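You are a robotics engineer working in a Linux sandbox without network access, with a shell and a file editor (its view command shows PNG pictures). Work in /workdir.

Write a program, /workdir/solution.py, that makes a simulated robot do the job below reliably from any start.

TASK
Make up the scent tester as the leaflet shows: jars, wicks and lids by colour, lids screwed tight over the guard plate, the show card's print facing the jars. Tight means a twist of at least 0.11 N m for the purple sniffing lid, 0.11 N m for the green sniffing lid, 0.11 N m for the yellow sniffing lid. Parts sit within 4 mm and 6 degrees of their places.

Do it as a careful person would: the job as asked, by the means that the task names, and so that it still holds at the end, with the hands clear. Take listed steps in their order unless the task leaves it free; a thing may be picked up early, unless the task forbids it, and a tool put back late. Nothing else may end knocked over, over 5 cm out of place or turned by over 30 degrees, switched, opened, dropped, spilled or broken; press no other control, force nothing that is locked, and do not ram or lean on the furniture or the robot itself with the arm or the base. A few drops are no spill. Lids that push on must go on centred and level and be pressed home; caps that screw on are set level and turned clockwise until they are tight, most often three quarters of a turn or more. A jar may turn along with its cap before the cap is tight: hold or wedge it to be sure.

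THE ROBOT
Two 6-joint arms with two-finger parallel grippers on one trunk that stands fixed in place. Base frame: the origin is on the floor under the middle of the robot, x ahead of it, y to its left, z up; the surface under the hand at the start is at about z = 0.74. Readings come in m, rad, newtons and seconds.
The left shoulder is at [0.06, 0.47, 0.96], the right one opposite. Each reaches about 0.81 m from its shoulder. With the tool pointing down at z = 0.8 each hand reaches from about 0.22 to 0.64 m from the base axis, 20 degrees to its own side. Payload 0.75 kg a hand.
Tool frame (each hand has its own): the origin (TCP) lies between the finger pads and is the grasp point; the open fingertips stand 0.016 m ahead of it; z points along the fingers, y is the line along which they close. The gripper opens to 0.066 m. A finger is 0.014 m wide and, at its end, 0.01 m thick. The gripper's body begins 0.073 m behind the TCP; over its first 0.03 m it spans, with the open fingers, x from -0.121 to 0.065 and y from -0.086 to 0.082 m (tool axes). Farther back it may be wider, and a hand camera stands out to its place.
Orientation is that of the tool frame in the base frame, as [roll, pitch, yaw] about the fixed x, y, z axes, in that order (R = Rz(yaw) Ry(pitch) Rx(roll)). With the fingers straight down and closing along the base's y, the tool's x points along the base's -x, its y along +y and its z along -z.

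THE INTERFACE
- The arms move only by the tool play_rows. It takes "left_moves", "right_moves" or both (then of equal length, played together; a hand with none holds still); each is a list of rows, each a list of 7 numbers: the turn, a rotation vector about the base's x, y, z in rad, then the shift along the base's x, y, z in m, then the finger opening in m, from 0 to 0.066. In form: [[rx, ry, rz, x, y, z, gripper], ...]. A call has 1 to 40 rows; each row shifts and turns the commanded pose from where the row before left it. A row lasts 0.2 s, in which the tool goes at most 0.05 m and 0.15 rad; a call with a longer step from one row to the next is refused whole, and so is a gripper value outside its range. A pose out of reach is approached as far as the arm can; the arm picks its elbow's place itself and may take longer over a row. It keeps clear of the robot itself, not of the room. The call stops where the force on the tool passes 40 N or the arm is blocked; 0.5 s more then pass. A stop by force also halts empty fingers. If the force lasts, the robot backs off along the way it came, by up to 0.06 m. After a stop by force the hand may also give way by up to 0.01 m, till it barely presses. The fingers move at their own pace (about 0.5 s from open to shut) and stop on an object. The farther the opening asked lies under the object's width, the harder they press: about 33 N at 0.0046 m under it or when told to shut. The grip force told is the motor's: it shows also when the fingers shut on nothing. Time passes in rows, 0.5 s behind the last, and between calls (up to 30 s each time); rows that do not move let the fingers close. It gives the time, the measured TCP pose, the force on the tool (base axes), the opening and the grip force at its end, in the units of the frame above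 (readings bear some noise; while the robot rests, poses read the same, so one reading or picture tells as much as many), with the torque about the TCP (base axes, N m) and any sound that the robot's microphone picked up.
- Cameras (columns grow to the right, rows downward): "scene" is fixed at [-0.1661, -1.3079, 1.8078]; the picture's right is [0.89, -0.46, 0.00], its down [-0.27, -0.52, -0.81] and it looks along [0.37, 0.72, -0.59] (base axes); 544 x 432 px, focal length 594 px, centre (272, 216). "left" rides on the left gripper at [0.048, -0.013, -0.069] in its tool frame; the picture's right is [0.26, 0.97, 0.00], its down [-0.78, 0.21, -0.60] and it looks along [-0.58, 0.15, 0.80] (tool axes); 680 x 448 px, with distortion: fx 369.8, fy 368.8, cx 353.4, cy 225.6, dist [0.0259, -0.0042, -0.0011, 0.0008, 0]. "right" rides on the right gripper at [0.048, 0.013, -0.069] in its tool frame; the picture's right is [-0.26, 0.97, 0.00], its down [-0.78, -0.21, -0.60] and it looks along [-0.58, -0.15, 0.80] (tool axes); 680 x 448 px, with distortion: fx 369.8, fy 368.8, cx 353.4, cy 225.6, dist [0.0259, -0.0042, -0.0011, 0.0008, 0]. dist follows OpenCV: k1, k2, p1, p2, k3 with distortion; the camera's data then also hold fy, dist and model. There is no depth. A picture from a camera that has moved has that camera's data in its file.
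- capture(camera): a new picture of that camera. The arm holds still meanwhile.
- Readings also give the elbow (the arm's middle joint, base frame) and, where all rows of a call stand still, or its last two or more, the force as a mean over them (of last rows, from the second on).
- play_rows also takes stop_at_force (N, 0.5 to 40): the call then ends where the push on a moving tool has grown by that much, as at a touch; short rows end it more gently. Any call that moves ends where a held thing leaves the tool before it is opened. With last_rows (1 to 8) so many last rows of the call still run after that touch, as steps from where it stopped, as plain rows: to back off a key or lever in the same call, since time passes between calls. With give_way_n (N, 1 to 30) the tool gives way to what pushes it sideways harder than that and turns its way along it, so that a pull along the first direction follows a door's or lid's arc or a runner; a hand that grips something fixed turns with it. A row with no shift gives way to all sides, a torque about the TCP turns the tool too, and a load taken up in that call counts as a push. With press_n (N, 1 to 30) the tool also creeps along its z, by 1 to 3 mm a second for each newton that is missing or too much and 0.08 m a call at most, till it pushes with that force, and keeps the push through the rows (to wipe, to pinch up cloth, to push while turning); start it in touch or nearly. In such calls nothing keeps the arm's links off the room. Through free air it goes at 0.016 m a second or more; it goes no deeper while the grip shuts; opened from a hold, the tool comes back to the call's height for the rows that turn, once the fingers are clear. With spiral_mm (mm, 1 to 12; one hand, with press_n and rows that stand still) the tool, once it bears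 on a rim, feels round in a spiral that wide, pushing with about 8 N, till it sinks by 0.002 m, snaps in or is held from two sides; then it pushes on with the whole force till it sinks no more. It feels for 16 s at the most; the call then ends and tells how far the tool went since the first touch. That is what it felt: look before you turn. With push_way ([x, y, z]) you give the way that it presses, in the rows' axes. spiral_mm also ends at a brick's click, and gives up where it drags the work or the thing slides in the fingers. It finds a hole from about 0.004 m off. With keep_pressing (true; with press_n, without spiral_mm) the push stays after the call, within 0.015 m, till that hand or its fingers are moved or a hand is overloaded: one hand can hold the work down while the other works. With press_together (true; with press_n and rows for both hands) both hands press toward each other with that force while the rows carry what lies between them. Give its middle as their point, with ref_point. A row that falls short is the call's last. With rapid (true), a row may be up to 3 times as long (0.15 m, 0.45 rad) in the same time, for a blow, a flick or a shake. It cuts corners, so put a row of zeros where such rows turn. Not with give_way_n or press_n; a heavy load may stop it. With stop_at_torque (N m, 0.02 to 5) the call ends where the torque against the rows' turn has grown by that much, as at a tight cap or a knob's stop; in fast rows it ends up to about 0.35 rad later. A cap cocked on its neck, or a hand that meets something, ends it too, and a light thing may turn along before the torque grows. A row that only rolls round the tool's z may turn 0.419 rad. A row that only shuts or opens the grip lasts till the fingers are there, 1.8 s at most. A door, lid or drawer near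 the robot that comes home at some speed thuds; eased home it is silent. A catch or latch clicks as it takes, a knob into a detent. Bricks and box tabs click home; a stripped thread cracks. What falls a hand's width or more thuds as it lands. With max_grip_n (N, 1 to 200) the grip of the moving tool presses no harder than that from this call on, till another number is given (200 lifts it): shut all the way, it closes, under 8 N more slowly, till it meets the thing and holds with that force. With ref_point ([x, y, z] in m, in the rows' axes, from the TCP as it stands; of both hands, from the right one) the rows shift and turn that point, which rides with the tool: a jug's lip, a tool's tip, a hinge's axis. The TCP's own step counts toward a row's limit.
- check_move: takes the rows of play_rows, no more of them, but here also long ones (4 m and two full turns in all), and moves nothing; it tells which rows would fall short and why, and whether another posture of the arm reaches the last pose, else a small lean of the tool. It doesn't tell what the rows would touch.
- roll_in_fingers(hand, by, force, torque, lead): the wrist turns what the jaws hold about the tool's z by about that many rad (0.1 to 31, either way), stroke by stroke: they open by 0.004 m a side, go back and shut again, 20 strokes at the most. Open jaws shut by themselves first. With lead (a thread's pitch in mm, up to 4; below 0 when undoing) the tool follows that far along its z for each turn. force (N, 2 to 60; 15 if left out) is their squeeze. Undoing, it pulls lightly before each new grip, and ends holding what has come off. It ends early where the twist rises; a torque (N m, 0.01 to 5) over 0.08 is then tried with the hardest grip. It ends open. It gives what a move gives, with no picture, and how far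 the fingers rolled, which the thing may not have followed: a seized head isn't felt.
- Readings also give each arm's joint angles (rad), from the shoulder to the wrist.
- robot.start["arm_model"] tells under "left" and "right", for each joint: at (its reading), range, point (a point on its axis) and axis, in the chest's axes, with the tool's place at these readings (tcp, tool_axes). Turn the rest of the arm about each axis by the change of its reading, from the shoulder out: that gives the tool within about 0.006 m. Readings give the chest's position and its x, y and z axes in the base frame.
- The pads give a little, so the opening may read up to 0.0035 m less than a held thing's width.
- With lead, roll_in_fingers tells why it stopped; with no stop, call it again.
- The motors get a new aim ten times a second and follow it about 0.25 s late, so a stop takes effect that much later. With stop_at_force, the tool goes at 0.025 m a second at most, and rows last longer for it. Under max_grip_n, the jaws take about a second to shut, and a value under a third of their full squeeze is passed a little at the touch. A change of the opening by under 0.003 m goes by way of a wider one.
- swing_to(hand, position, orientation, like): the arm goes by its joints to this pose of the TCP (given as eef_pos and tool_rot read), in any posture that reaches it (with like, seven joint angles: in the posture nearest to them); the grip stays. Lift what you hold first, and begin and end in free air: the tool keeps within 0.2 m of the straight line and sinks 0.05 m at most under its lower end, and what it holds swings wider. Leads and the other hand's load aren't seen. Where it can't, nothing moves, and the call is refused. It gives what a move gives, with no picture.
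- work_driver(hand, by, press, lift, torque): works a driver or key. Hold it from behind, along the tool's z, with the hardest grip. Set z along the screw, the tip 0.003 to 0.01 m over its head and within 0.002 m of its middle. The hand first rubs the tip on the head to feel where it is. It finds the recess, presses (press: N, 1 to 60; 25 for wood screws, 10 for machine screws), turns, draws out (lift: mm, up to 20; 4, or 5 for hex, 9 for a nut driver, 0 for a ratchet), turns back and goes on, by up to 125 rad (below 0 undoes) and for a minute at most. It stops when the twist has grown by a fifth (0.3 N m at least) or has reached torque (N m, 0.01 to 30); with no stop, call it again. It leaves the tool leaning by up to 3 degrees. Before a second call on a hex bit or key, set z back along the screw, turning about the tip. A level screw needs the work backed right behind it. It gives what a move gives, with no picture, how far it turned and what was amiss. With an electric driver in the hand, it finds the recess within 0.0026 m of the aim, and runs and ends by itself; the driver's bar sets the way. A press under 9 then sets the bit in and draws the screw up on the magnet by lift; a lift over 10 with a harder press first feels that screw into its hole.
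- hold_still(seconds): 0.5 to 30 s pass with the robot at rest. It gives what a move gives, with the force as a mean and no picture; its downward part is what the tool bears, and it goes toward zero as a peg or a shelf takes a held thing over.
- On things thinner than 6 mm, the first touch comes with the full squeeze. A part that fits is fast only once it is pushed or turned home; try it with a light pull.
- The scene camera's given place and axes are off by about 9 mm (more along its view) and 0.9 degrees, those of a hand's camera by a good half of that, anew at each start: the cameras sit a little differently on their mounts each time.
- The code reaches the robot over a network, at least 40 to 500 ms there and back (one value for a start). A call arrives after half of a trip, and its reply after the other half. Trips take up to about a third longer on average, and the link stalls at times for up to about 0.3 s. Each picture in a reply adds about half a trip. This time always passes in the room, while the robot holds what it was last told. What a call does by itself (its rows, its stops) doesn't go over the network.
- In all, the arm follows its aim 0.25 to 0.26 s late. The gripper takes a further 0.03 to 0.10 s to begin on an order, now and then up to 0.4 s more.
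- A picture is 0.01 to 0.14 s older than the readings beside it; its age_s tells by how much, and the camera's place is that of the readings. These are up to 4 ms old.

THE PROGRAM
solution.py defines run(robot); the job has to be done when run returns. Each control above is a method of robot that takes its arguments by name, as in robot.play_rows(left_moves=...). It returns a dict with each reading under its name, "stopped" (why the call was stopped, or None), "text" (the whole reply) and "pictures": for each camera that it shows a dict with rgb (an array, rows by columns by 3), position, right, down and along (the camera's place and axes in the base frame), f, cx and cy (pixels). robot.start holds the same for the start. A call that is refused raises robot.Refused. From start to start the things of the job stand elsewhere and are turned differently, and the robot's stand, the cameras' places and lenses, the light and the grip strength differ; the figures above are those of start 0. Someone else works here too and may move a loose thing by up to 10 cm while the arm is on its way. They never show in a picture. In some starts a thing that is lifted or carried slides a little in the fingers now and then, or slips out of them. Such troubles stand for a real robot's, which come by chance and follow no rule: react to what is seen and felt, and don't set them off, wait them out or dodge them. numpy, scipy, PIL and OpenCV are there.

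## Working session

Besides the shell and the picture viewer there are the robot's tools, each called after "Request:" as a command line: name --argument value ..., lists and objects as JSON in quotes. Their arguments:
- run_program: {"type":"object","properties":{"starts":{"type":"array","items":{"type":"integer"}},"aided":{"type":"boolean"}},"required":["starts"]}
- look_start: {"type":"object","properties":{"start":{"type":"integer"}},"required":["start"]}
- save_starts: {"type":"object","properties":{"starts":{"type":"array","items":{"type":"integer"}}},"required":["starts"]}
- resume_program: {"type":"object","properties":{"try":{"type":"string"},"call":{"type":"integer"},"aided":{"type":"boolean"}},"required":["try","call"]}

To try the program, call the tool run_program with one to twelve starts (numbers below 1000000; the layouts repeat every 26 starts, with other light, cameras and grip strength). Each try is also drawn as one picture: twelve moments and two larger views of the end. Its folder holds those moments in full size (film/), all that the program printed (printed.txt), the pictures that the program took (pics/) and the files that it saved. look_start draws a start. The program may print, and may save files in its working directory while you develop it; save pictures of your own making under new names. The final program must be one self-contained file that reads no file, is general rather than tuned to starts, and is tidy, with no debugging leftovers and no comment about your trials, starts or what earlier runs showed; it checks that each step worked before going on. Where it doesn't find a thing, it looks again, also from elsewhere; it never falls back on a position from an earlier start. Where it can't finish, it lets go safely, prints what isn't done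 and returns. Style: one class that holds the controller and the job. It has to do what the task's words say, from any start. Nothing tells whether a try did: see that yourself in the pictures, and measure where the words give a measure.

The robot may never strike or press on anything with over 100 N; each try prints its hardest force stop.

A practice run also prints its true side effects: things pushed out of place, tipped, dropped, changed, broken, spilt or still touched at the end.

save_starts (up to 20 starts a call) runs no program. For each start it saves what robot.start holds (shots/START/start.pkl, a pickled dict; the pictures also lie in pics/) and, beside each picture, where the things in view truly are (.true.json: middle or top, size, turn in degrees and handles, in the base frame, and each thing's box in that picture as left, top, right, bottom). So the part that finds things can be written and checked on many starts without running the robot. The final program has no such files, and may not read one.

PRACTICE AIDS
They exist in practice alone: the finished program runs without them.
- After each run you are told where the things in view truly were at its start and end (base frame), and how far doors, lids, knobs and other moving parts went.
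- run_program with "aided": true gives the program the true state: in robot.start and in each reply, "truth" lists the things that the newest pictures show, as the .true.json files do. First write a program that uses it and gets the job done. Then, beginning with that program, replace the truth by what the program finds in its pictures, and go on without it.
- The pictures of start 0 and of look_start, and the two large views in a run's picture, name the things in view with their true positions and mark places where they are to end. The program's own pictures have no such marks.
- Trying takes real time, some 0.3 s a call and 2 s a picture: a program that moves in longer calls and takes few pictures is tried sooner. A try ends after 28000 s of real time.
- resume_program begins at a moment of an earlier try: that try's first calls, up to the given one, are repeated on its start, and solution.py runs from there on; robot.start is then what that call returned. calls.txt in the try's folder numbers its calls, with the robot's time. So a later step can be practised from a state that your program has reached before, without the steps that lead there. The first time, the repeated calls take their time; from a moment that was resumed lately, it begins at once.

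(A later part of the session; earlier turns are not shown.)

```bash
cd /workdir/dev; cat src/g_plan.py src/h_handle.py
```

```text
    # ------------------------------------------------------------ planning

    def hand_cloud(self, hand):
        return apply(self.tool(hand), hand_points(round(self.arms[hand].opening, 3))[:, :3])

    def moving_points(self, hand):
        arm = self.arms[hand]
        points = hand_points(round(max(arm.opening, arm.width), 3))
        if arm.held:
            form = arm.held.shape
            load = apply(arm.grip, np.vstack([form.corners[::1 + len(form.corners) // 40], form.edges.point[::12]]))
            points = np.vstack([points, np.c_[load, np.zeros(len(load))]])
        return points

    def gaps(self, tools, points, ignored, other_hand=None):
        """For each tool pose, the room between its points and the table, each thing and the other hand."""
        cloud, margin = apply(tools, points[:, :3]), 0.045
        obstacles = [(apply(thing.pose, thing.shape.corners), partial(clearance, pose=thing.pose, pieces=thing.shape.pieces))
                     for thing in self.others(ignored)]
        if other_hand is not None:
            obstacles.append((other_hand, lambda near: cKDTree(other_hand).query(near)[0] - 0.012))
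        gaps = np.full((len(tools), len(obstacles) + 1), margin - points[:, 3].max())
        gaps[:, 0] = (cloud[..., 2] - TABLE - points[:, 3]).min(1)
        lowest, highest = cloud.min(0), cloud.max(0)
        for column, (corners, distance) in enumerate(obstacles, 1):
            low, high = corners.min(0) - margin, corners.max(0) + margin
            some = np.flatnonzero(((highest > low) & (lowest < high)).all(1))
            rows, near = np.nonzero(((cloud[:, some] > low) & (cloud[:, some] < high)).all(2))
            if len(rows):
                np.minimum.at(gaps[:, column], rows, distance(cloud[rows, some[near]]) - points[some[near], 3])
        return gaps

    def strain(self, hand, tools):
        """How awkward tool poses are for an arm; infinite where it can't reach them."""
        joints = self.joints_for(hand, tools)
        margin = joint_margin(joints)
        return np.where(margin > 0, 0.12 / (abs(margin) + 0.04) + 0.12 * joints[..., 3] ** 2 + 0.06 * joints[..., 5] ** 2, np.inf)

    def grasp_cost(self, hand, thing, tools, opening):
        """The cost of holding a thing with these tool poses, with the ways there and away."""
        cost = self.strain(hand, tools)
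        for away in (backed_off(tools), shift(z=thing.guide + 1.5 * HOVER) @ tools):
            cost[joint_margin(self.joints_for(hand, away)) < -0.02] = np.inf
        rows = np.flatnonzero(np.isfinite(cost))
        for part in np.array_split(rows, len(rows) // 200 + 1) if len(rows) else []:
            gaps = np.minimum(*(self.gaps(backed_off(tools[part], back), hand_points(round(opening, 3)), thing)
                                for back in (0, 0.6 * BACK_OFF)))
            crowding = ((0.011 - gaps[:, 1:]).clip(0) / 0.006) ** 2
            cost[part] += np.where(gaps.min(1) > 0.5 * MM, crowding.sum(1), np.inf)
        return cost

    def family_costs(self, hand, thing, pose, picking):
        """For each family of grasps, its best one on the thing at a pose, and that one's cost."""
        table = thing.grasps
        cost = np.full(len(table.cost), np.inf)
        for opening in set(table.opening):
            rows = (table.opening == opening) & (table.square | picking)
            cost[rows] = self.grasp_cost(hand, thing, pose @ table.pick[rows], opening) + table.cost[rows] * picking
        order = np.lexsort((cost, table.family))
        best = order[np.unique(table.family[order], return_index=True)[1]]
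        return best, cost[best]

    def family_strains(self, hand, thing, poses):
        """For each of many poses of a thing, what each family of grasps costs at the least."""
        table = thing.grasps
        rows = np.flatnonzero(table.square)
        rows = rows[np.argsort(table.family[rows])]
        return self.strain(hand, poses[:, None] @ table.held[rows]).reshape(len(poses), -1, thing.shape.symmetry).min(2)

    def free_places(self, thing):
        """Places on the table where a thing can be set down between two holds, and how cramped each is."""
        form = thing.shape
        x, y, yaw = grid(np.arange(0.35, 0.62, 0.03), np.arange(-0.33, 0.34, 0.03), np.arange(0, 2 * np.pi / form.symmetry, 0.53))
        poses = shift(x, y, TABLE) @ turn("z", yaw)
        points = apply(poses, form.edges.point[::4])
        room = np.min([clearance(points, other.pose, other.shape.pieces).min(1) for other in self.others(thing)], 0)
        usable = (room > 0.02) & (points[..., 0].min(1) > 0.32)
        return poses[usable], 20 * (0.045 - room[usable]).clip(0)

    def plan_by_table(self, thing, picks, places, best):
        """Improves on the best plan, if it can, by a stop on the table."""
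        stops, cramped = self.free_places(thing)
        own = thing.grasps.cost[thing.grasps.square][np.unique(thing.grasps.family[thing.grasps.square], return_index=True)[1]]

        def totals(there):
            first = np.concatenate([picks[hand][1] + there[hand] for hand in HANDS], -1)
            second = np.concatenate([places[hand] + own + there[hand] for hand in HANDS], -1)
            return first.min(-1) + second.min(-1) + DETOUR, first.argmin(-1)
        least = totals({hand: self.family_strains(hand, thing, stops) for hand in HANDS})[0] + cramped if len(stops) else []
        for count, stop in enumerate(np.argsort(least)[:120]):
            if best.cost <= least[stop] + 0.05 * count:
                break
            cost, choice = totals({hand: self.family_costs(hand, thing, stops[stop], False)[1] for hand in HANDS})
            if cost + cramped[stop] < best.cost:
                hand, family = HANDS[choice // len(own)], choice % len(own)
                best = Record(cost=cost + cramped[stop], hand=hand, grasp=picks[hand][0][family], stop=stops[stop], taker=None)
        return best

    def plan_by_air(self, thing, picks, places, best):
        """Improves on the best plan, if it can, by passing the thing from one hand to the other."""
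        table = thing.grasps
        x, y, yaw = grid((0.36, 0.42), (-0.06, 0, 0.06), np.arange(0, 2 * np.pi, np.pi / 6))
        stops = shift(x, y, TABLE + 0.1) @ turn("z", yaw)
        squares = np.flatnonzero(table.square)[np.argsort(table.family[table.square])]
        there = {hand: self.family_strains(hand, thing, stops) for hand in HANDS}
        apart = norm(table.held[squares, None, :3, 3] - table.held[squares, :3, 3], axis=2) > 0.1
        for hand in HANDS:
            other = OTHER[hand]
            costs = (picks[hand][1] + there[hand])[:, :, None] + (places[other] + table.cost[squares] + there[other])[:, None]
            totals = np.where(apart, costs.min(0) + DETOUR, np.inf)
            for given, taken in zip(*np.unravel_index(totals.argsort(None)[:1500], totals.shape)):
                if totals[given, taken] >= best.cost:
                    break
                stop = stops[costs[:, given, taken].argmin()]
                tools, points = stop @ table.held[squares[[given, taken]]], hand_points(OPEN)
                ways = backed_off(tools[1], np.array([[0], [BACK_OFF]]))
                room = self.gaps(ways, points, thing, apply(tools[0], points[:, :3])).min()
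                if room > 0.008 and np.isfinite(self.grasp_cost(other, thing, tools[1:], OPEN)[0]):
                    best = Record(cost=totals[given, taken], hand=hand, grasp=picks[hand][0][given], stop=stop, taker=squares[taken])
        return best

    def plan(self, thing):
        """The hand and the grasp that take a part home, or to a stop on its way where it is grasped anew."""
        sunk = max(TABLE - apply(thing.pose, thing.shape.corners)[:, 2].min(), 0)
        picks = {hand: self.family_costs(hand, thing, shift(z=sunk) @ thing.pose, True) for hand in HANDS}
        places = {hand: self.family_costs(hand, thing, self.goal(thing), False)[1] for hand in HANDS}
        hand = min(HANDS, key=lambda hand: (picks[hand][1] + places[hand]).min())
        costs = picks[hand][1] + places[hand]
        best = Record(cost=costs.min(), hand=hand, grasp=picks[hand][0][costs.argmin()], stop=None, taker=None)
        if best.cost > min(picks[hand][1].min() for hand in HANDS) + min(places[hand].min() for hand in HANDS) + DETOUR + 1:
            best = (self.plan_by_air if thing.kind == "card" else self.plan_by_table)(thing, picks, places, best)
        if not np.isfinite(best.cost):
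            raise RuntimeError(f"no way was found to take the {thing.name} to its place")
        return best

    def plan_stroke(self, lid):
        """The hand that best turns a lid, and its tool poses through one clockwise stroke, from the lid's foot."""
        options = []
        for hand, tilt in product(HANDS, TILTS[(TILTS >= 0) & (TILTS < 0.7)]):
            azimuths = azimuth_from(hand, lid.pose[:3, 3]) + np.arange(2.5, -2.55, -0.1)
            stroke = shift(z=(10.5 + 3 * np.sin(tilt)) * MM) @ pointing_down(azimuths, tilt) @ shift(z=-PINCH)
            cost = self.grasp_cost(hand, lid, shift(*(self.base.pose @ lid.home)[:3, 3]) @ stroke, 0.056)
            bounds = np.flatnonzero(np.diff(np.r_[0, cost < 1.6, 0])).reshape(-1, 2)
            options += [(40 / (end - start - 1) + (tilt / 0.45) ** 2 + cost[start:end].mean(), hand, stroke[start:end])
                        for start, end in bounds if end - start > 5]
        if not options:
            raise RuntimeError(f"no hand has room to turn the {lid.name}")
        return min(options, key=lambda option: option[0])[1:]

    def plan_onlooker(self, hand, thing):
        """A tool pose from which a free hand sees the face of the thing over its place, and the base as well."""
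        goal = self.goal(thing)
        target = goal[:3, 3] + 0.045 * UP
        tools = self.viewpoints(hand, target, (0.24, 0.28, 0.32))
        tools = tools[self.gaps(tools, hand_points(OPEN), None, self.hand_cloud(OTHER[hand])).min(1) > 0.03]
        if not len(tools):
            raise RuntimeError(f"the {hand} hand has no room to look at the {thing.name}")
        sight = (tools @ self.arms[hand].mount)[:, :3, 3] - target
        distance = norm(sight, axis=1)
        facing = sight @ goal[:3, :3] @ thing.shape.face / distance
        merit = np.minimum(abs(facing), 0.6) + 0.1 * (facing > 0) - abs(sight[:, 2] / distance - 0.65) - 1.5 * distance
        return tools[(merit - 0.1 * self.strain(hand, tools)).argmax()]

    # ------------------------------------------------------------ handling

    def goal(self, part):
        """Where a part is let go."""
        return self.base.pose @ part.home @ shift(z=part.drop)

    def is_home(self, part):
        """Tells whether a part sits in its place; a lid may still have to be screwed down."""
        if part.seat is None:
            return False
        errors = difference(part.seat, part.home @ part.shape.alike)
        error = errors[abs(errors[:, 2]).argmin()]
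        askew = norm(error[:2] if part.shape.symmetry == ROUND else error[:3])
        height = error[5] - np.clip(error[5], 0, part.drop if part.kind == "lid" else 0)
        return norm(error[3:5]) < 3.5 * MM and abs(height) < 3 * MM and (askew < 5.5 * DEG or part.kind == "wick")

    def grasp(self, hand, thing, grasp):
        """Goes to a thing, measuring it on the way, and shuts the fingers on it."""
        arm, table = self.arms[hand], thing.grasps
        pinch, planned = (0, 0, PINCH), thing.pose
        spread = OTHER_EYE if self.holder_of(thing) else IN_HOLDER if thing.kind == "card" else NEAR
        arm.width = OPEN
        self.travel(hand, backed_off(thing.pose @ table.pick[grasp]))
        for distance in (0.022, 0.0):
            view = self.look(hand)
            self.sight(thing, view, spread)
            self.watch(view)
            if norm(difference(thing.pose, planned) * (1, 1, 1, 15, 15, 15)) > 0.15:
                raise RuntimeError(f"the {thing.name} has moved")
            arm.width = table.opening[grasp]
            goal = backed_off(thing.pose @ table.pick[grasp], distance)
            self.slide(hand, backed_off(goal, MM))
            self.settle(hand, goal, pinch, 1.2 * MM, 2 * MM + distance / 10, 3)
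        self.fingers(hand, 0.0)
        if not -4.5 * MM < arm.opening - table.width[grasp] < 3 * MM or arm.opening < 0.5 * MM:
            raise RuntimeError(f"the fingers did not shut on the {thing.name}")
        arm.held, arm.grip, arm.gripped = thing, inv(table.held[grasp]), arm.opening
        thing.seat, thing.turned, thing.tight = None, 0.0, False

    def pick(self, hand, thing, grasp):
        self.park(OTHER[hand])
        self.grasp(hand, thing, grasp)
        self.slide(hand, shift(z=0.035) @ self.tool(hand))

    def release(self, hand):
        """Lets go and draws back."""
        arm = self.arms[hand]
        self.relax(hand)
        arm.held = None
        self.fingers(hand, min(arm.opening + (0.009 if 0.005 < arm.opening < 0.012 else 0.016), OPEN))
        self.withdraw(hand)

    def withdraw(self, hand):
        tool = self.tool(hand)
        self.follow(hand, self.joints_for(hand, backed_off(tool, np.array([[0.008], [0.018], [0.033], [BACK_OFF]]))), 0.012)
        self.fingers(hand, OPEN)

    def best_spin(self, hand, place):
        """Of the ways in which the held thing fits a place, the handiest; None if there is none."""
        arm, thing = self.arms[hand], self.arms[hand].held
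        cost = self.grasp_cost(hand, thing, place @ thing.shape.alike @ inv(arm.grip), arm.opening + 0.012)
        if thing.kind == "lid":
            cost += np.minimum(np.roll(cost, 2), 5)
        return thing.shape.alike[cost.argmin()] if np.isfinite(cost.min()) else None

    def set_down(self, hand, place=None):
        """Stands the held thing on the table, at the given place or else at a free one."""
        arm, thing = self.arms[hand], self.arms[hand].held
        places, cramped = self.free_places(thing)
        order = np.argsort(cramped + self.strain(hand, places[:, None] @ thing.shape.alike @ inv(arm.grip)).min(1))
        for place in ([] if place is None else [place]) + list(places[order[:40]]):
            spin = self.best_spin(hand, place)
            if spin is not None:
                break
        else:
            raise RuntimeError(f"there is no room to set the {thing.name} down")
        self.travel(hand, shift(z=0.03) @ place @ spin @ inv(arm.grip))
        view = self.look(hand)
        self.watch(view)
        self.measure_held(hand, [view])
        home = place @ spin @ inv(arm.grip)
        self.settle(hand, shift(z=1.5 * HOVER) @ home, arm.grip[:3, 3], 2 * MM)
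        self.slide(hand, shift(z=-0.003) @ home, pace=0.005, free=False)
        self.release(hand)
        thing.pose = footing(thing.pose, TABLE)
        self.sight(thing, self.look(hand))

    def hand_over(self, hand, plan):
        thing = self.arms[hand].held
        self.travel(hand, plan.stop @ inv(self.arms[hand].grip))
        self.grasp(OTHER[hand], thing, plan.taker)
        self.release(hand)
        self.park(hand)

    def line_up(self, hand, spin, aside):
        """Holds the thing just over its place, measuring both anew till they agree. Gives the tool's pose at home."""
        arm, thing = self.arms[hand], self.arms[hand].held
        for _ in range(4):
            views = [self.look(hand)]
            self.sight(self.base, views[0])
            if thing.kind == "card":
                views.append(self.second_view(OTHER[hand]))
            self.measure_held(hand, views)
            home = shift(*aside) @ self.goal(thing) @ spin @ inv(arm.grip)
            above = shift(z=thing.guide + HOVER) @ home
            error = self.error(hand, above, arm.grip[:3, 3])
            self.settle(hand, above, arm.grip[:3, 3], (1.0 if thing.kind in ("jar", "wick") else 0.65) * MM, tries=5)
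            if norm(error[3:5]) < 2 * MM and abs(error[5]) < 5 * MM and norm(error[:3]) < 1.5 * DEG:
                break
        return home

    def height_over(self, hand, home):
        return -self.error(hand, home, self.arms[hand].grip[:3, 3])[5]

    def lower(self, hand, home):
        """Sinks the held thing into its place, gently; tells whether it got there."""
        thing = self.arms[hand].held
        for height in (thing.guide - 0.007, -0.002, -0.006):
            self.slide(hand, shift(z=height) @ home, pace=0.005, free=False)
            if thing.kind == "lid":
                turns = about(self.goal(thing)[:3, 3], turn("z", np.linspace(0, -0.5, 5)[1:]))
                self.follow(hand, self.joints_for(hand, shift(z=-0.002) @ turns @ home), free=False)
                thing.turned = 0.5
                return self.height_over(hand, home) < thing.guide / 2
            if self.height_over(hand, home) > thing.guide - 0.0035:
                return False
            if self.height_over(hand, home) < 0.002:
                return True
        return False

    def fit_in(self, hand):
        """Sets the held part in its place, lets go and checks that it sits there."""
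        arm, thing = self.arms[hand], self.arms[hand].held
        spin = self.best_spin(hand, self.goal(thing))
        if spin is None:
            return self.set_down(hand)
        self.travel(hand, shift(z=thing.guide + 2.5 * HOVER) @ self.goal(thing) @ spin @ inv(arm.grip))
        if thing.kind == "card":
            self.travel(OTHER[hand], self.plan_onlooker(OTHER[hand], thing))
        for aside in np.array([(0, 0), (0, 0), (0, 0), (1, 0), (-1, 0), (0, 1), (0, -1)]) * MM:
            home = self.line_up(hand, spin, aside)
            if self.lower(hand, home):
                break
            self.slide(hand, shift(z=self.goal(thing)[2, 3] + thing.guide + 1.5 * HOVER - thing.pose[2, 3]) @ self.tool(hand))
        else:
            raise RuntimeError(f"the {thing.name} won't go into its place")
        self.release(hand)
        thing.seat = thing.home @ shift(z=thing.drop if thing.kind == "lid" else 0) @ spin
        self.check_seat(OTHER[hand] if thing.kind == "card" else hand, thing)

    def check_seat(self, hand, part, spread=RELEASED):
        self.put(self.base, self.base.pose)
        view = self.look(hand)
        self.sight(self.base, view)
        self.sight(part, view, spread)
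        if not self.is_home(part):
            raise RuntimeError(f"the {part.name} doesn't sit right")

    def wrist_torque(self, hand):
        """The torque against a clockwise turn, as the last joint's motor feels it."""
        return -np.dot(self.reply[hand + "_moment"], self.tool(hand)[:3, 2])

    def screw(self, lid):
        """Turns a lid clockwise, stroke by stroke, till two fresh holds in a row meet the twist of a tight lid."""
        hand, stroke = self.plan_stroke(lid)
        arm, firm = self.arms[hand], 0
        self.park(OTHER[hand])
        self.travel(hand, backed_off(shift(*lid.pose[:3, 3]) @ stroke[0], 0.03))
        while firm < 2:
            if lid.turned > 4 * 2 * np.pi:
                lid.turned = 2 * 2 * np.pi
                raise RuntimeError(f"the {lid.name} doesn't get tight")
            self.check_seat(hand, lid, ON_THREAD)
            sinking = np.minimum(lid.turned + 0.1 * np.arange(len(stroke)), 4 * np.pi) / (2 * np.pi) * THREAD_PITCH * MM
            tools = shift(*self.goal(lid)[:2, 3], self.goal(lid)[2, 3] - sinking) @ stroke
            arm.width = 0.056
            if norm(self.error(hand, tools[0])[3:]) > 0.008:
                self.slide(hand, backed_off(tools[0], MM))
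            self.settle(hand, tools[0], (0, 0, PINCH), 1.0 * MM, 1.5 * MM)
            self.fingers(hand, 0.0, LID_GRIP + np.clip(2 * (lid.turned - 5 * np.pi), 0, 12))
            if abs(arm.opening - lid.grasps.width[0]) > 3 * MM:
                raise RuntimeError(f"the fingers did not shut on the {lid.name}")
            done, met = 0, False
            while done < len(tools) - 1 and not met:
                part = tools[done + 1:done + (2 if firm and done < 6 else 4 if lid.turned > 3.5 * np.pi else 10)]
                self.follow(hand, self.joints_for(hand, shift(z=-MM) @ part), free=False)
                done, lid.turned, met = done + len(part), lid.turned + 0.1 * len(part), self.wrist_torque(hand) > TIGHT
            firm = firm + 1 if met else 0
            self.relax(hand)
            self.fingers(hand, 0.056)
            if firm < 2:
                self.follow(hand, self.joints_for(hand, shift(z=2 * MM) @ tools[done - 1::-1]))
        self.withdraw(hand)
        self.check_seat(hand, lid, ON_THREAD)
        if lid.seat[2, 3] > (THREAD_END + 2.5) * MM:
            raise RuntimeError(f"the {lid.name} binds before it is down")
        lid.tight = True

    # ------------------------------------------------------------ the job

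    def is_done(self, part):
        return self.is_home(part) and (part.tight or part.kind != "lid")

    def advance(self, part):
        """Takes the next step toward a part's being done."""
        hand = self.holder_of(part)
        if self.unsurveyed or self.base.pose is None or part.pose is None:
            self.survey()
            if part.pose is None or self.base.pose is None:
                raise RuntimeError(f"the {(part if part.pose is None else self.base).name} is nowhere to be seen")
        elif hand:
            self.fit_in(hand)
        elif self.is_home(part):
            self.screw(part)
        else:
            plan = self.plan(part)
            self.pick(plan.hand, part, plan.grasp)
            if plan.taker is not None:
                self.hand_over(plan.hand, plan)
            elif plan.stop is not None:
                self.set_down(plan.hand, plan.stop)

    def recover(self):
        """After a hitch: notes what has left the fingers, and gets the hands clear of the things."""
        for hand, arm in self.arms.items():
            if arm.held and arm.opening < arm.gripped - min(0.008, arm.gripped / 2):
                arm.held.pose, arm.held, self.unsurveyed = None, None, True
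            if arm.held and self.tool(hand)[2, 3] < 0.95:
                self.slide(hand, shift(z=0.03) @ self.tool(hand))
            elif not arm.held and self.tool(hand)[2, 3] < 0.95:
                self.release(hand)
            elif not arm.held and arm.width < OPEN:
                self.fingers(hand, OPEN)

    def work(self):
        self.take_over()
        self.calibrate()
        for part in self.parts:
            hitches, pending = 0, False
            for _ in range(20):
                if self.is_done(part) or hitches > 6:
                    break
                try:
                    if pending:
                        pending = False
                        self.recover()
                    self.advance(part)
                except RuntimeError as hitch:
                    print(f"Hitch: {hitch}.")
                    hitches, pending = hitches + 1, True
            if not self.is_done(part):
                raise RuntimeError(f"the {part.name} could not be finished")

    def run(self):
        try:
            self.work()
        except RuntimeError as hitch:
            print(f"Giving up: {hitch}.")
        for hand in HANDS:
            self.park(hand)
        undone = [part.name for part in self.parts if not self.is_done(part)]
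        print("Not done: " + ", ".join(undone) + "." if undone else "The scent tester is made up.")


def run(robot):
    ScentTester(robot).run()
```

```bash
cd /workdir/dev; cat src/c_pictures.py src/f_calib.py hooks.py build.py sumry.sh lg.sh t_plan.py rv.py
```

```text
# ---------------------------------------------------------------- pictures

# Hue range, saturation range and the width in pixels of print or glare that is closed over.
PALETTE = {"purple": (235, 300, 0.22, 1, 7), "green": (80, 145, 0.2, 1, 7), "yellow": (38, 65, 0.42, 1, 7),
           "teal": (148, 205, 0.14, 1, 13), "table": (15, 42, 0.17, 0.42, 1),
           "grey": (0, 360, 0, 0.15, 1), "pale": (0, 360, 0, 0.17, 7)}

# The weights of red, green and blue that tell a colour from grey, even under glare.
TINTS = {"purple": (0.3, -1, 0.7), "green": (-0.6, 1, -0.4), "yellow": (0.3, 0.7, -1), "teal": (-1, 0.5, 0.5)}

# How far a fit may turn and shift a thing, about and along its x, y and z.
UNCALIBRATED = np.array([0.06, 0.06, 0.1, 0.01, 0.01, 0.015])
ON_TABLE = np.array([0.002, 0.002, 0.3, 0.01, 0.01, 0.0003])
IN_HOLDER = np.array([0.03, 0.002, 0.1, 0.005, 0.005, 0.0005])
NEAR = np.array([0.005, 0.005, 0.1, 0.004, 0.004, 0.001])
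OTHER_EYE = np.array([0.01, 0.01, 0.02, 0.003, 0.003, 0.003])
RELEASED = np.array([0.08, 0.08, 0.08, 0.002, 0.002, 0.004])
ON_THREAD = np.array([0.03, 0.03, 0.01, 0.0005, 0.0005, 0.003])
IN_FINGERS = np.array([0.02, 0.1, 0.02, 0.003, 0.001, 0.003])


def project(view, points):
    """Pixels of points given in the camera's frame."""
    depth = np.maximum(points[..., 2], 0.005)
    u, v = np.clip(points[..., 0] / depth, -4, 4), np.clip(points[..., 1] / depth, -4, 4)
    k1, k2, p1, p2 = view.distortion[:4]
    r2 = np.minimum(u * u + v * v, 2.0)
    radial = 1 + k1 * r2 + k2 * r2 * r2
    return np.stack([u * radial + 2 * p1 * u * v + p2 * (r2 + 2 * u * u),
                     v * radial + p1 * (r2 + 2 * v * v) + 2 * p2 * u * v], -1) * view.focal + view.centre


def pixels_of(view, pose, points):
    return project(view, apply(inv(view.camera) @ pose, points))


def sample(image, pixels, order=cv2.INTER_LINEAR):
    """The image at pixels of any array shape, 0 outside it."""
    flat = pixels.reshape(-1, 2).astype(np.float32)
    padded = np.vstack([flat, np.zeros((-len(flat) % 512 + 512, 2), np.float32)]).reshape(-1, 512, 2)
    values = cv2.remap(image, padded, None, order)
    return values.reshape(-1, *image.shape[2:])[:len(flat)].reshape(*pixels.shape[:-1], *image.shape[2:])


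def silhouette(view, solids, margin=0):
    """Mask of convex solids, each given as a pose and its corners."""
    mask = np.zeros(view.rgb.shape[:2], np.uint8)
    for pose, corners in solids:
        points = apply(inv(view.camera) @ pose, corners)
        if points[:, 2].max() > 0.01:
            cv2.fillConvexPoly(mask, cv2.convexHull(project(view, points).round().astype(np.int32)), 1)
    return cv2.dilate(mask, np.ones((2 * margin + 1,) * 2)) > 0


def colour_maps(rgb):
    hue, saturation, value = cv2.split(cv2.cvtColor(cv2.GaussianBlur(rgb, (0, 0), 0.8), cv2.COLOR_RGB2HSV))
    maps = {}
    for name, (hue_low, hue_high, low, high, gap) in PALETTE.items():
        mask = (hue >= hue_low) & (hue <= hue_high) & (saturation >= low) & (saturation <= high)
        mask &= value > {"pale": 75, "grey": 45}.get(name, 12)
        mask = cv2.morphologyEx(mask.astype(np.uint8), cv2.MORPH_OPEN, np.ones((3, 3)))
        maps[name] = cv2.morphologyEx(mask * np.uint8(255), cv2.MORPH_CLOSE, np.ones((gap, gap)))
    return maps


def trace_edges(view, points, tangents, inwards, colours, reach):
    """Looks across each predicted edge sample (camera frame) for the edge itself.

    Gives the found pixel, the inward normal in the picture and whether an edge was found."""
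    pixels = project(view, points)
    along = project(view, points + 1e-4 * tangents) - pixels
    along /= norm(along, axis=1, keepdims=True) + 1e-12
    normals = along[:, ::-1] * (1, -1)
    normals *= np.sign(((project(view, points + 1e-4 * inwards) - pixels) * normals).sum(1, keepdims=True))
    steps = np.arange(-reach - 3, reach + 3.1, 0.5)
    line = pixels[:, None] + steps[:, None] * normals[:, None]
    profile = sum(sample(view.rgb, line + k * along[:, None], cv2.INTER_CUBIC) for k in (-1.2, 0, 1.2)) / 3
    slope = 2 * gaussian_filter1d(profile, 1.6, axis=1, order=1)
    strength = norm(slope, axis=2)
    fitting = np.where((colours == "bright")[:, None], slope.sum(2) > 0, 1.0)
    for colour in set(colours) & set(view.maps):
        rows = colours == colour
        shown = sample(view.maps[colour], line[rows]) / 255
        fitting[rows] = np.roll(shown, -5, 1) - np.roll(shown, 5, 1)
        if colour in TINTS and reach <= 4:
            tint = profile[rows] @ TINTS[colour] / (profile[rows].mean(2) + 10)
            fitting[rows] += np.roll(tint, -4, 1) - np.roll(tint, 4, 1) > 0.06
    peaks = (strength >= np.roll(strength, 1, 1)) & (strength > np.roll(strength, -1, 1)) & (strength > 2.5)
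    merit = peaks * (abs(steps) <= reach) * (fitting > 0.4) * np.sqrt(strength) * np.exp(-(steps / reach) ** 2)
    best, rows = merit.argmax(1).clip(1, len(steps) - 2), np.arange(len(points))
    before, top, after = (strength[rows, best + k] for k in (-1, 0, 1))
    offset = steps[best] + 0.25 * (before - after) / np.minimum(before - 2 * top + after, -1e-6)
    found = pixels + offset[:, None] * normals
    return found, normals, (merit[rows, best] > 0) & (sample(view.open, found) > 0.9)

    # ------------------------------------------------------------ calibrating

    def solve_calibration(self, sightings):
        """Fits each arm's camera mount, joint offsets and shoulder to what it saw of the base.

        Gives how far each sighting is from the fit, in units of its noise."""
        base = self.base
        spread = np.r_[CALIBRATION_SPREAD, CALIBRATION_SPREAD, 0.05, 0.05, 0.3]
        first, values = footing(base.pose, TABLE), np.zeros(len(spread))

        def unpack(values, hand):
            own = values[..., 18 * HANDS.index(hand):][..., :18]
            return (self.arms[hand].given_mount @ motion(own[..., :6]), own[..., 6:12], shoulder(hand) @ motion(own[..., 12:]),
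                    first @ shift(values[..., 36], values[..., 37]) @ turn("z", values[..., 38]))
        for sweep in range(12):
            trials, misses = values + np.vstack([0 * spread, 1e-6 * np.eye(len(spread))]), []
            for hand, joints, seen in sightings:
                mount, offsets, root, place = unpack(trials, hand)
                misses.append(as_step(inv(place) @ root @ forward(hand, joints + offsets) @ mount @ seen) / SIGHTING_NOISE)
            misses = np.stack(misses, 1)
            sizes = norm(misses[0], axis=1)
            misses = (misses / np.hypot(1, sizes / 4 * (sweep > 3))[:, None]).reshape(len(trials), -1)
            slope = (misses[1:] - misses[0]) / 1e-6
            values -= np.linalg.solve(slope @ slope.T + np.diag(spread ** -2.0), slope @ misses[0] + values / spread ** 2)
        for hand, arm in self.arms.items():
            arm.mount, arm.offsets, arm.root, base.pose = unpack(values, hand)
        return sizes

    def see_base(self, hand, whites):
        """Measures the base in a new picture, however badly the arm is calibrated. Gives a sighting, or None."""
        arm, base = self.arms[hand], self.base
        view = self.look(hand)
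        if not whites:
            brightness = view.raw.min(2)
            arm.white = np.median(view.raw[brightness >= np.percentile(brightness, 97)], 0)
            self.develop(view)

        def refine(pose):
            for reaches in ((20, 14, 10, 6), (10, 6, 4, 2.5, 2)):
                fit = self.fit(base, [view], pose, UNCALIBRATED, reaches=reaches)
                pose = fit.pose
            return fit
        fits = [refine(base.pose)] if whites else []
        if not fits or fits[0].share < 0.8:
            fits += map(refine, self.candidates(base, [view], np.eye(4), (0.3, -0.35, 0), (0.68, 0.3, 2 * np.pi)))
        best = max(fits, key=lambda fit: fit.met * fit.share, default=None)
        if best is None or best.share < 0.68 or best.met < 200:
            return None
        pixels = pixels_of(view, best.pose, probes("pale", 1, range(-80, 81, 20), (22, 32, 42), [BASE_TOP])[2])
        whites += list(sample(view.raw, pixels)[sample(view.open, pixels) > 0.9])
        arm.white = np.median(whites, 0) if whites else arm.white
        if base.pose is None:
            base.pose = best.pose
        return hand, view.joints, inv(view.camera) @ best.pose

    def viewpoints(self, hand, target, distances):
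        """Tool poses, well within an arm's reach, from which its camera looks at a target."""
        azimuth, tilt, roll, distance = grid(np.linspace(-1.3, 1.3, 9), np.linspace(-0.5, 0.5, 6), np.linspace(-0.4, 0.4, 5), distances)
        orientations = turn("z", azimuth_from(hand, target) + azimuth) @ turn("x", roll) @ pointing_down(0, tilt)
        tools = aimed(self.arms[hand].mount, orientations, target, distance)
        joints = self.joints_for(hand, tools)
        return tools[(joint_margin(joints) > 0.08) & (abs(joints[:, 3]) < 1.1)]

    def calibrate_arm(self, hand, attempt, sightings):
        """Adds an arm's sightings of the base, from well above everything; tells whether they all agree."""
        arm, overviews = self.arms[hand], list(self.survey_poses(hand, attempt))
        whites, visited, count, sizes = [], [arm.joints], 0, np.zeros(1)
        while count < 8 and len(visited) < 16 and sizes.max() < 25:
            if self.base.pose is not None:
                tools = self.viewpoints(hand, self.base.pose[:3, 3] + 0.02 * UP, (0.2, 0.25, 0.3))
                tools = tools[(tools[:, 2, 3] > 0.895) & (tools[:, 0, 3] < 0.5)]
                novelty = norm((self.joints_for(hand, tools)[:, None] - visited) * (2, 1.5, 1, 1, 1, 0.7), axis=2).min(1)
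                self.travel(hand, tools[novelty.argmax() if count else novelty.argsort()[len(tools) // 4]])
            elif overviews:
                self.travel(hand, overviews.pop(0))
            else:
                break
            visited.append(arm.joints)
            sighting = self.see_base(hand, whites)
            if sighting:
                sightings.append(sighting)
                sizes, count = self.solve_calibration(sightings), count + 1
        return count >= 6 and (sizes > 8).sum() <= 2 and sizes.max() < 25

    def calibrate(self):
        """Finds out where the tools and cameras of both arms truly are."""
        for attempt in range(3):
            sightings, self.base.pose = [], None
            for hand in HANDS[::-1 if attempt == 1 else 1]:
                self.park(OTHER[hand])
                if not self.calibrate_arm(hand, attempt, sightings):
                    break
            else:
                for arm in self.arms.values():
                    arm.calibrated = True
                return
        raise RuntimeError("the arms could not be calibrated on the base")
import pickle, time, os, traceback
np.set_printoptions(linewidth=220, formatter={'float': lambda v: '%6.2f' % v})
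LOG = open('log.txt', 'w', buffering=1)
def log(*a): print(*a, file=LOG)
class Counting:
    def __init__(s, robot): s.r = robot; s.start = robot.start; s.Refused = robot.Refused; s.n = 0; s.pics = 0; s.clock = 0; s.truth = {}; s.tr(robot.start)
    def tr(s, d):
        t = d.get('truth', []); t = t['things'] if isinstance(t, dict) else t
        for x in t: s.truth[x['name']] = x
    def __getattr__(s, k):
        def f(**kw):
            s.n += 1; d = getattr(s.r, k)(**kw); s.clock = d.get('clock', s.clock); s.tr(d)
            if k == 'capture': s.pics += 1
            if d.get('stopped'): log('   STOP', s.n, d['stopped'])
            if 'sound' in d.get('text', '').lower() or 'heard' in d.get('text', '').lower(): log('   SOUND', s.n, [l for l in d['text'].split('\n') if 'sound' in l.lower() or 'heard' in l.lower()])
            return d
        return f
def st(v): return 'r[%5.1f %5.1f %5.1f] t[%6.1f %6.1f %6.1f]' % (*(v[:3] / DEG), *(v[3:] / MM))
def wrap(name, after):
    f = getattr(ScentTester, name, None)
    if f is None: return
    def g(self, *a, **k):
        pre = {n: t.pose for n, t in self.things.items()}
        try: r = f(self, *a, **k)
        except RuntimeError as e:
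            if not getattr(e, 'seen', 0): log('!!', self.robot.n, name, e); e.seen = 1
            raise
        m = after(self, r, pre, *a, **k)
        if m: log('%4d p%-3d %6.1f %s %s' % (self.robot.n, self.robot.pics, self.robot.clock, name, m))
        return r
    setattr(ScentTester, name, g)
def _fit(s, r, pre, t, views, *a, **k): s.last = r; s.nfit = getattr(s, 'nfit', 0) + 1
def _look(s, r, pre, hand):
    s.view = r; s.nfit = 0
    os.makedirs('v', exist_ok=True)
    pickle.dump(dict(hand=hand, camera=r.camera, joints=r.joints, focal=r.focal, centre=r.centre, distortion=r.distortion, arms={h: {k: (v.name if k == 'held' and v else v) for k, v in vars(a).items()} for h, a in s.arms.items()}, poses=pre, seats={n: t.seat for n, t in s.things.items()}, n=s.robot.n), open('v/%03d.pkl' % s.robot.pics, 'wb'))
def lastfit(s): return 'share %.2f met %d n%d' % (s.last.share, s.last.met, s.nfit)
def fm(s, h): return 'F%s M%s' % (np.array(s.reply[h + '_force']), np.array(s.reply[h + '_moment']))
PLAYS = []
def _play(s, r, pre, h, aims, **k):
    a = s.arms[h]
    if len(aims): PLAYS.append((s.robot.n, h, aims[-1], a.joints, a.held.kind if a.held else None, a.bias))
def _follow(s, r, pre, h, W, pace=0.04, free=True):
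    PLAYS[-1] += (W[-1], free, len(W))
def _wt(s, r, pre, h):
    lid = [t for t in s.parts if t.kind == 'lid' and not t.tight][0]; p = apply(inv(s.base.pose @ lid.home), apply(s.tool(h), [(0, 0, PINCH)]))[0] / MM
    return '%.2f turned %.1f g %.0f p %s' % (r, lid.turned, s.reply[h + '_finger_force'], p.round(1))
def tilt(T): return np.arcsin(-T[2, 0]) / DEG
wrap('fit', _fit); wrap('look', _look); wrap('play', _play); wrap('follow', _follow); wrap('wrist_torque', _wt)
wrap('see_base', lambda s, r, pre, h, w: '%s %s %s' % (h, bool(r), lastfit(s) if hasattr(s, 'last') else ''))
wrap('solve_calibration', lambda s, r, pre, x: str(r) if len(r) in (8, 16) or r.max() > 8 else '')
wrap('locate', lambda s, r, pre, t, *a: '%s %s %s' % (t.name, r, '' if t.pose is None else '%s %.0f up %.1f' % (t.pose[:3, 3] / MM, heading(t.pose) / DEG, t.pose[2, 2])))
wrap('sight', lambda s, r, pre, t, *a: '%s %s %s%s' % (t.name, lastfit(s), st(difference(t.pose, pre[t.name])), '' if t.seat is None else ' seat ' + st(as_step(inv(t.home) @ t.seat @ turn('z', -heading(t.seat))))))
wrap('measure_held', lambda s, r, pre, h, v: '%s %s %s' % (s.arms[h].held.name, lastfit(s), st(as_step(inv(s.tool(h) @ shift(z=PINCH)) @ s.arms[h].held.pose @ inv(pre[s.arms[h].held.name]) @ s.tool(h) @ shift(z=PINCH)))))
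wrap('settle', lambda s, r, pre, h, g, p, *a, **k: st(s.error(h, g, p)))
wrap('slide', lambda s, r, pre, h, g, **k: '%s Fz %.0f' % (st(s.error(h, g)), s.reply[h + '_force'][2]))
wrap('travel', lambda s, r, pre, h, g: '%s %s q%s' % (h, st(s.error(h, g)), s.arms[h].joints))
wrap('fingers', lambda s, r, pre, h, w, *a: '%.1f -> %.1f %.1fN' % (w / MM, s.arms[h].opening / MM, s.reply[h + '_finger_force']))
wrap('lower', lambda s, r, pre, h, home: '%s %s %.1f' % (s.arms[h].held.name, r, s.height_over(h, home) / MM))
wrap('plan', lambda s, r, pre, t: '======== %s %s cost %.1f %s tilt %.0f w %.0f sq %s' % (t.name, r.hand, r.cost, 'direct' if r.stop is None else 'table' if r.taker is None else 'air', tilt(t.grasps.held[r.grasp]), t.grasps.width[r.grasp] / MM, t.grasps.square[r.grasp]))
wrap('plan_stroke', lambda s, r, pre, t: '======== %s %s n %d tilt %.0f' % (t.name, r[0], len(r[1]), tilt(r[1][0])))
def _adv(s, r, pre, part):
    pickle.dump(PLAYS, open('plays.pkl', 'wb')); pickle.dump(dump(s), open('ck_%04d.pkl' % s.robot.n, 'wb'))
    return 'CK %s done %s cpu %.0f' % (part.name, s.is_done(part), time.process_time())
wrap('advance', _adv); wrap('recover', lambda s, r, pre: 'ok'); wrap('calibrate', lambda s, r, pre: _adv(s, r, pre, s.parts[0]))
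def dump(s): return dict(n=s.robot.n, pics=s.robot.pics, arms={h: {k: (v.name if k == 'held' and v else v) for k, v in vars(a).items()} for h, a in s.arms.items()}, poses={n: t.pose for n, t in s.things.items()}, seats={n: t.seat for n, t in s.things.items()}, extra={n: {k: v for k, v in vars(t).items() if k in ('turned', 'tight')} for n, t in s.things.items()})
def save(s, tag):
    pickle.dump(dump(s), open('ck_%s.pkl' % tag.replace(' ', '_'), 'wb')); log('CHECKPOINT', tag, s.robot.n)
def load(robot, f):
    c = pickle.load(open('/workdir/runs/' + f, 'rb'))
    start = robot.start; robot.start = pickle.load(open('/workdir/shots/0/start.pkl', 'rb')); s = ScentTester(robot); robot.start = start
    for n, t in s.things.items():
        t.pose, t.seat = c['poses'].get(n), c['seats'].get(n); vars(t).update({k: v for k, v in c.get('extra', {}).get(n, {}).items() if k in ('turned', 'tight')})
    for h, a in c['arms'].items(): vars(s.arms[h]).update(a)
    for a in s.arms.values():
        a.held = s.things[a.held] if a.held else None
        if hasattr(a, 'sag'): a.aim = a.aim + a.sag
    s.unsurveyed = False
    robot.n = c['n']; s.play('left', [], rest=1); return s
def guarded(robot, f):
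    try: f()
    except Exception: log(traceback.format_exc()); print(traceback.format_exc()[-400:])
    pickle.dump(PLAYS, open('plays.pkl', 'wb')); print(robot.n, 'calls', robot.pics, 'pics', 'cpu %.0f' % time.process_time())
def run(robot):
    robot = Counting(robot); guarded(robot, ScentTester(robot).run)
import glob,sys
def source(): return ''.join(open(f).read() for f in sorted(glob.glob('/workdir/dev/src/[a-z]_*.py')))
if __name__=='__main__':
    open('/workdir/solution.py','w').write(source()+''.join('\n'+open(f).read() for f in sys.argv[1:]))
#!/bin/bash
# usage: sumry.sh RUNNO
for d in /workdir/runs/$1_start*; do echo "== $(basename $d) $(tail -1 $d/calls.txt | cut -d' ' -f1-3)"; grep -E '^!!|STOP|SOUND|Error|lower.*False' $d/log.txt | sed -E 's/ +/ /g' | cut -c1-130 | head -${2:-12}; done
#!/bin/bash
# usage: lg.sh RUN FROM TO [exclude-regex]
sed -E 's/ +/ /g; s/^ //; s/\[ /[/g; s/-0\.0\b/0/g; s/ 0\.0\b/ 0/g; s/\[0\.0\b/[0/g' /workdir/runs/$1/log.txt | awk -v a=$2 -v b=$3 '($1+0>=a && $1+0<=b)||(($1=="!!"||$1=="STOP"||$1=="SOUND") && $2>=a && $2<=b)' | grep -vE "${4:-XXXX}" | cut -d' ' -f1,2,4- | cut -c1-150
import build,time,sys,pickle
from lay import layout
exec(build.source())
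np.set_printoptions(linewidth=200,formatter={'float':lambda v:'%6.2f'%v})
TN={'base':'tester base','card':'teal show card','plate':'guard plate',**{c+' jar':c+' scent jar' for c in COLOURS},**{c+' wick':c+' scent wick' for c in COLOURS},**{c+' lid':c+' sniffing lid' for c in COLOURS}}
def tpose(t): return shift(*t['centre'][:2],TABLE+(.006 if 'card' in t['name'] else 0))@turn('z',t['yaw']*DEG)
def scene(s):
    j=ScentTester(Record(start=pickle.load(open('/workdir/shots/0/start.pkl','rb')))); T=layout(s)
    for n,t in TN.items(): j.things[n].pose=tpose(T[t])
    j.things['holder'].pose=j.things['card'].pose@shift(z=-.006)
    P=np.vstack([apply(t.pose,t.shape.corners) for t in j.others(None)]); pl=apply(j.things['plate'].pose,j.things['plate'].shape.corners); B=j.things['base'].pose
    mid=P[abs(P[:,1]-(B[1,3]-.06))<.21]
    j.things['leaflet'].pose=shift(max(.68,mid[:,0].max()+.015),B[1,3]-.06,TABLE)@turn('z',-np.pi/2)
    j.things['left neighbour'].pose=shift(.55,P[:,1].max()+.05,TABLE); j.things['right neighbour'].pose=shift(.55,P[:,1].min()-.05,TABLE)@np.diag([1,-1,1,1.])
    for h in HANDS: j.arms[h].joints=j.joints_for(h,shift(0.25, 0.42 * SIDE[h], 1.02) @ pointing_down(0, 0))
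    return j
def tilt(T): return round(np.arcsin(-T[2,0])/DEG)
if __name__=='__main__':
  for s in (range(26) if len(sys.argv)<2 else map(int,sys.argv[1:])):
    j=scene(s); out=[]; t0=time.time()
    for th in j.parts:
        n=th.name; txt=n[0]+n.split()[-1][0]+':'
        for k in range(3):
            try: p=j.plan(th)
            except RuntimeError: txt+='FAIL'; break
            txt+='%s%d%s%s'%(p.hand[0].upper(),tilt(th.grasps.held[p.grasp]),'n' if th.grasps.width[p.grasp]<.035 and th.kind!='wick' and th.kind!='card' else '','' if th.grasps.square[p.grasp] else 's')
            if p.taker is not None: txt+='~%d(%.0f)'%(tilt(th.grasps.held[p.taker]),p.cost); break
            if p.stop is None: txt+='(%.0f)'%p.cost; break
            txt+='>'; th.pose=p.stop
        th.pose=j.base.pose@th.home
        if th.kind=='lid':
            try: h,S=j.plan_stroke(th); txt+='@%s%d/%d'%(h[0].upper(),tilt(S[0]),len(S))
            except RuntimeError: txt+='@FAIL'
        out.append(txt)
    print(s,' '.join(out[:7] if 0 else out),'%.0fs'%(time.time()-t0),flush=True)
import build,pickle,glob,sys,time
exec(build.source())
np.set_printoptions(linewidth=200,formatter={'float':lambda v:'%6.2f'%v})
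def st(v): return 'r[%5.1f %5.1f %5.1f] t[%6.1f %6.1f %6.1f]' % (*(v[:3] / DEG), *(v[3:] / MM))
THINGS=make_things()
def state(arms,poses,seats):
    j=ScentTester.__new__(ScentTester); j.things={n:Record(**vars(t)) for n,t in THINGS.items()}
    for n,t in j.things.items(): t.pose=poses.get(n); t.seat=seats.get(n)
    j.parts=[t for t in j.things.values() if t.grasps]; j.base=j.things['base']
    j.unsurveyed=False; j.arms={h:Record(**a) for h,a in arms.items()}
    for a in j.arms.values(): a.held=j.things[a.held] if a.held else None
    return j
def ck(run,tag):
    c=pickle.load(open('/workdir/runs/%s/ck_%s.pkl'%(run,tag),'rb')); return state(c['arms'],c['poses'],c['seats'])
def view(run,p):
    d=pickle.load(open('/workdir/runs/%s/v/%03d.pkl'%(run,p),'rb')); j=state(d['arms'],d['poses'],d['seats'])
    F=[f for f in sorted(glob.glob('/workdir/runs/%s/pics/*.png'%run),key=lambda f:int(f.split('/')[-1].split('_')[0])) if '/000_' not in f]
    N=len(glob.glob('/workdir/runs/%s/v/*.pkl'%run))
    w=Record(hand=d['hand'],raw=cv2.imread(F[len(F)-N+p-1])[...,::-1].copy(),joints=d['joints'],distortion=d['distortion'],focal=d['focal'],centre=d['centre']); j.develop(w); return j,w
def draw(j,w,fits=(),z=2,names=()):
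    im=cv2.resize((255*np.clip(w.rgb[...,::-1]/230,0,1)**.7).astype(np.uint8),None,fx=z,fy=z,interpolation=cv2.INTER_CUBIC)
    for c in cv2.findContours(cv2.resize((w.open>.5).astype(np.uint8),None,fx=z,fy=z),cv2.RETR_LIST,cv2.CHAIN_APPROX_NONE)[0]: cv2.polylines(im,[c],True,(255,200,0),1)
    dot=lambda u,c:cv2.circle(im,tuple(int(16*((a+.5)*z-.5)) for a in u),20,c,-1,cv2.LINE_AA,4)
    for t,f in list(fits)+[(j.things[n],None) for n in names]:
        P=t.pose if f is None else f.pose; i=j.visible_edges(t,P,w)[0]; ok=set()
        if f is not None and f.expected:
            k=0
            for tr in f.traces:
                if tr[0] is w: ok=set(tr[4][abs(f.miss[k:k+len(tr[4])])<1])
                k+=len(tr[4])
        for a,u in zip(i,pixels_of(w,P,t.shape.edges.point[i])): dot(u,(0,255,0) if a in ok else (0,0,255))
    return im
def auto(run,p,z=2,crop=None,extra=()):
    j,w=view(run,p); fits=[]; h=w.hand
    for a in j.arms.values():
        if a.held: fits.append((a.held,j.fit(a.held,[w],a.held.pose,IN_FINGERS*(1 if a is j.arms[h] else 2),j.tool(h if a is j.arms[h] else OTHER[h])@shift(z=PINCH))))
    for n in ['base']+list(extra):
        if j.things[n].pose is not None: fits.append((j.things[n],j.fit(j.things[n],[w],j.things[n].pose,NEAR)))
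    print(run,p,[(t.name,round(f.share,2),f.met) for t,f in fits]); im=draw(j,w,fits,z)
    return im if crop is None else im[crop[2]*z:crop[3]*z,crop[0]*z:crop[1]*z]
def sheet(ims,cols=2):
    ims=ims+[0*ims[0]]*(-len(ims)%cols); cv2.imwrite('/tmp/o.png',np.vstack([np.hstack(ims[i:i+cols]) for i in range(0,len(ims),cols)]))
```

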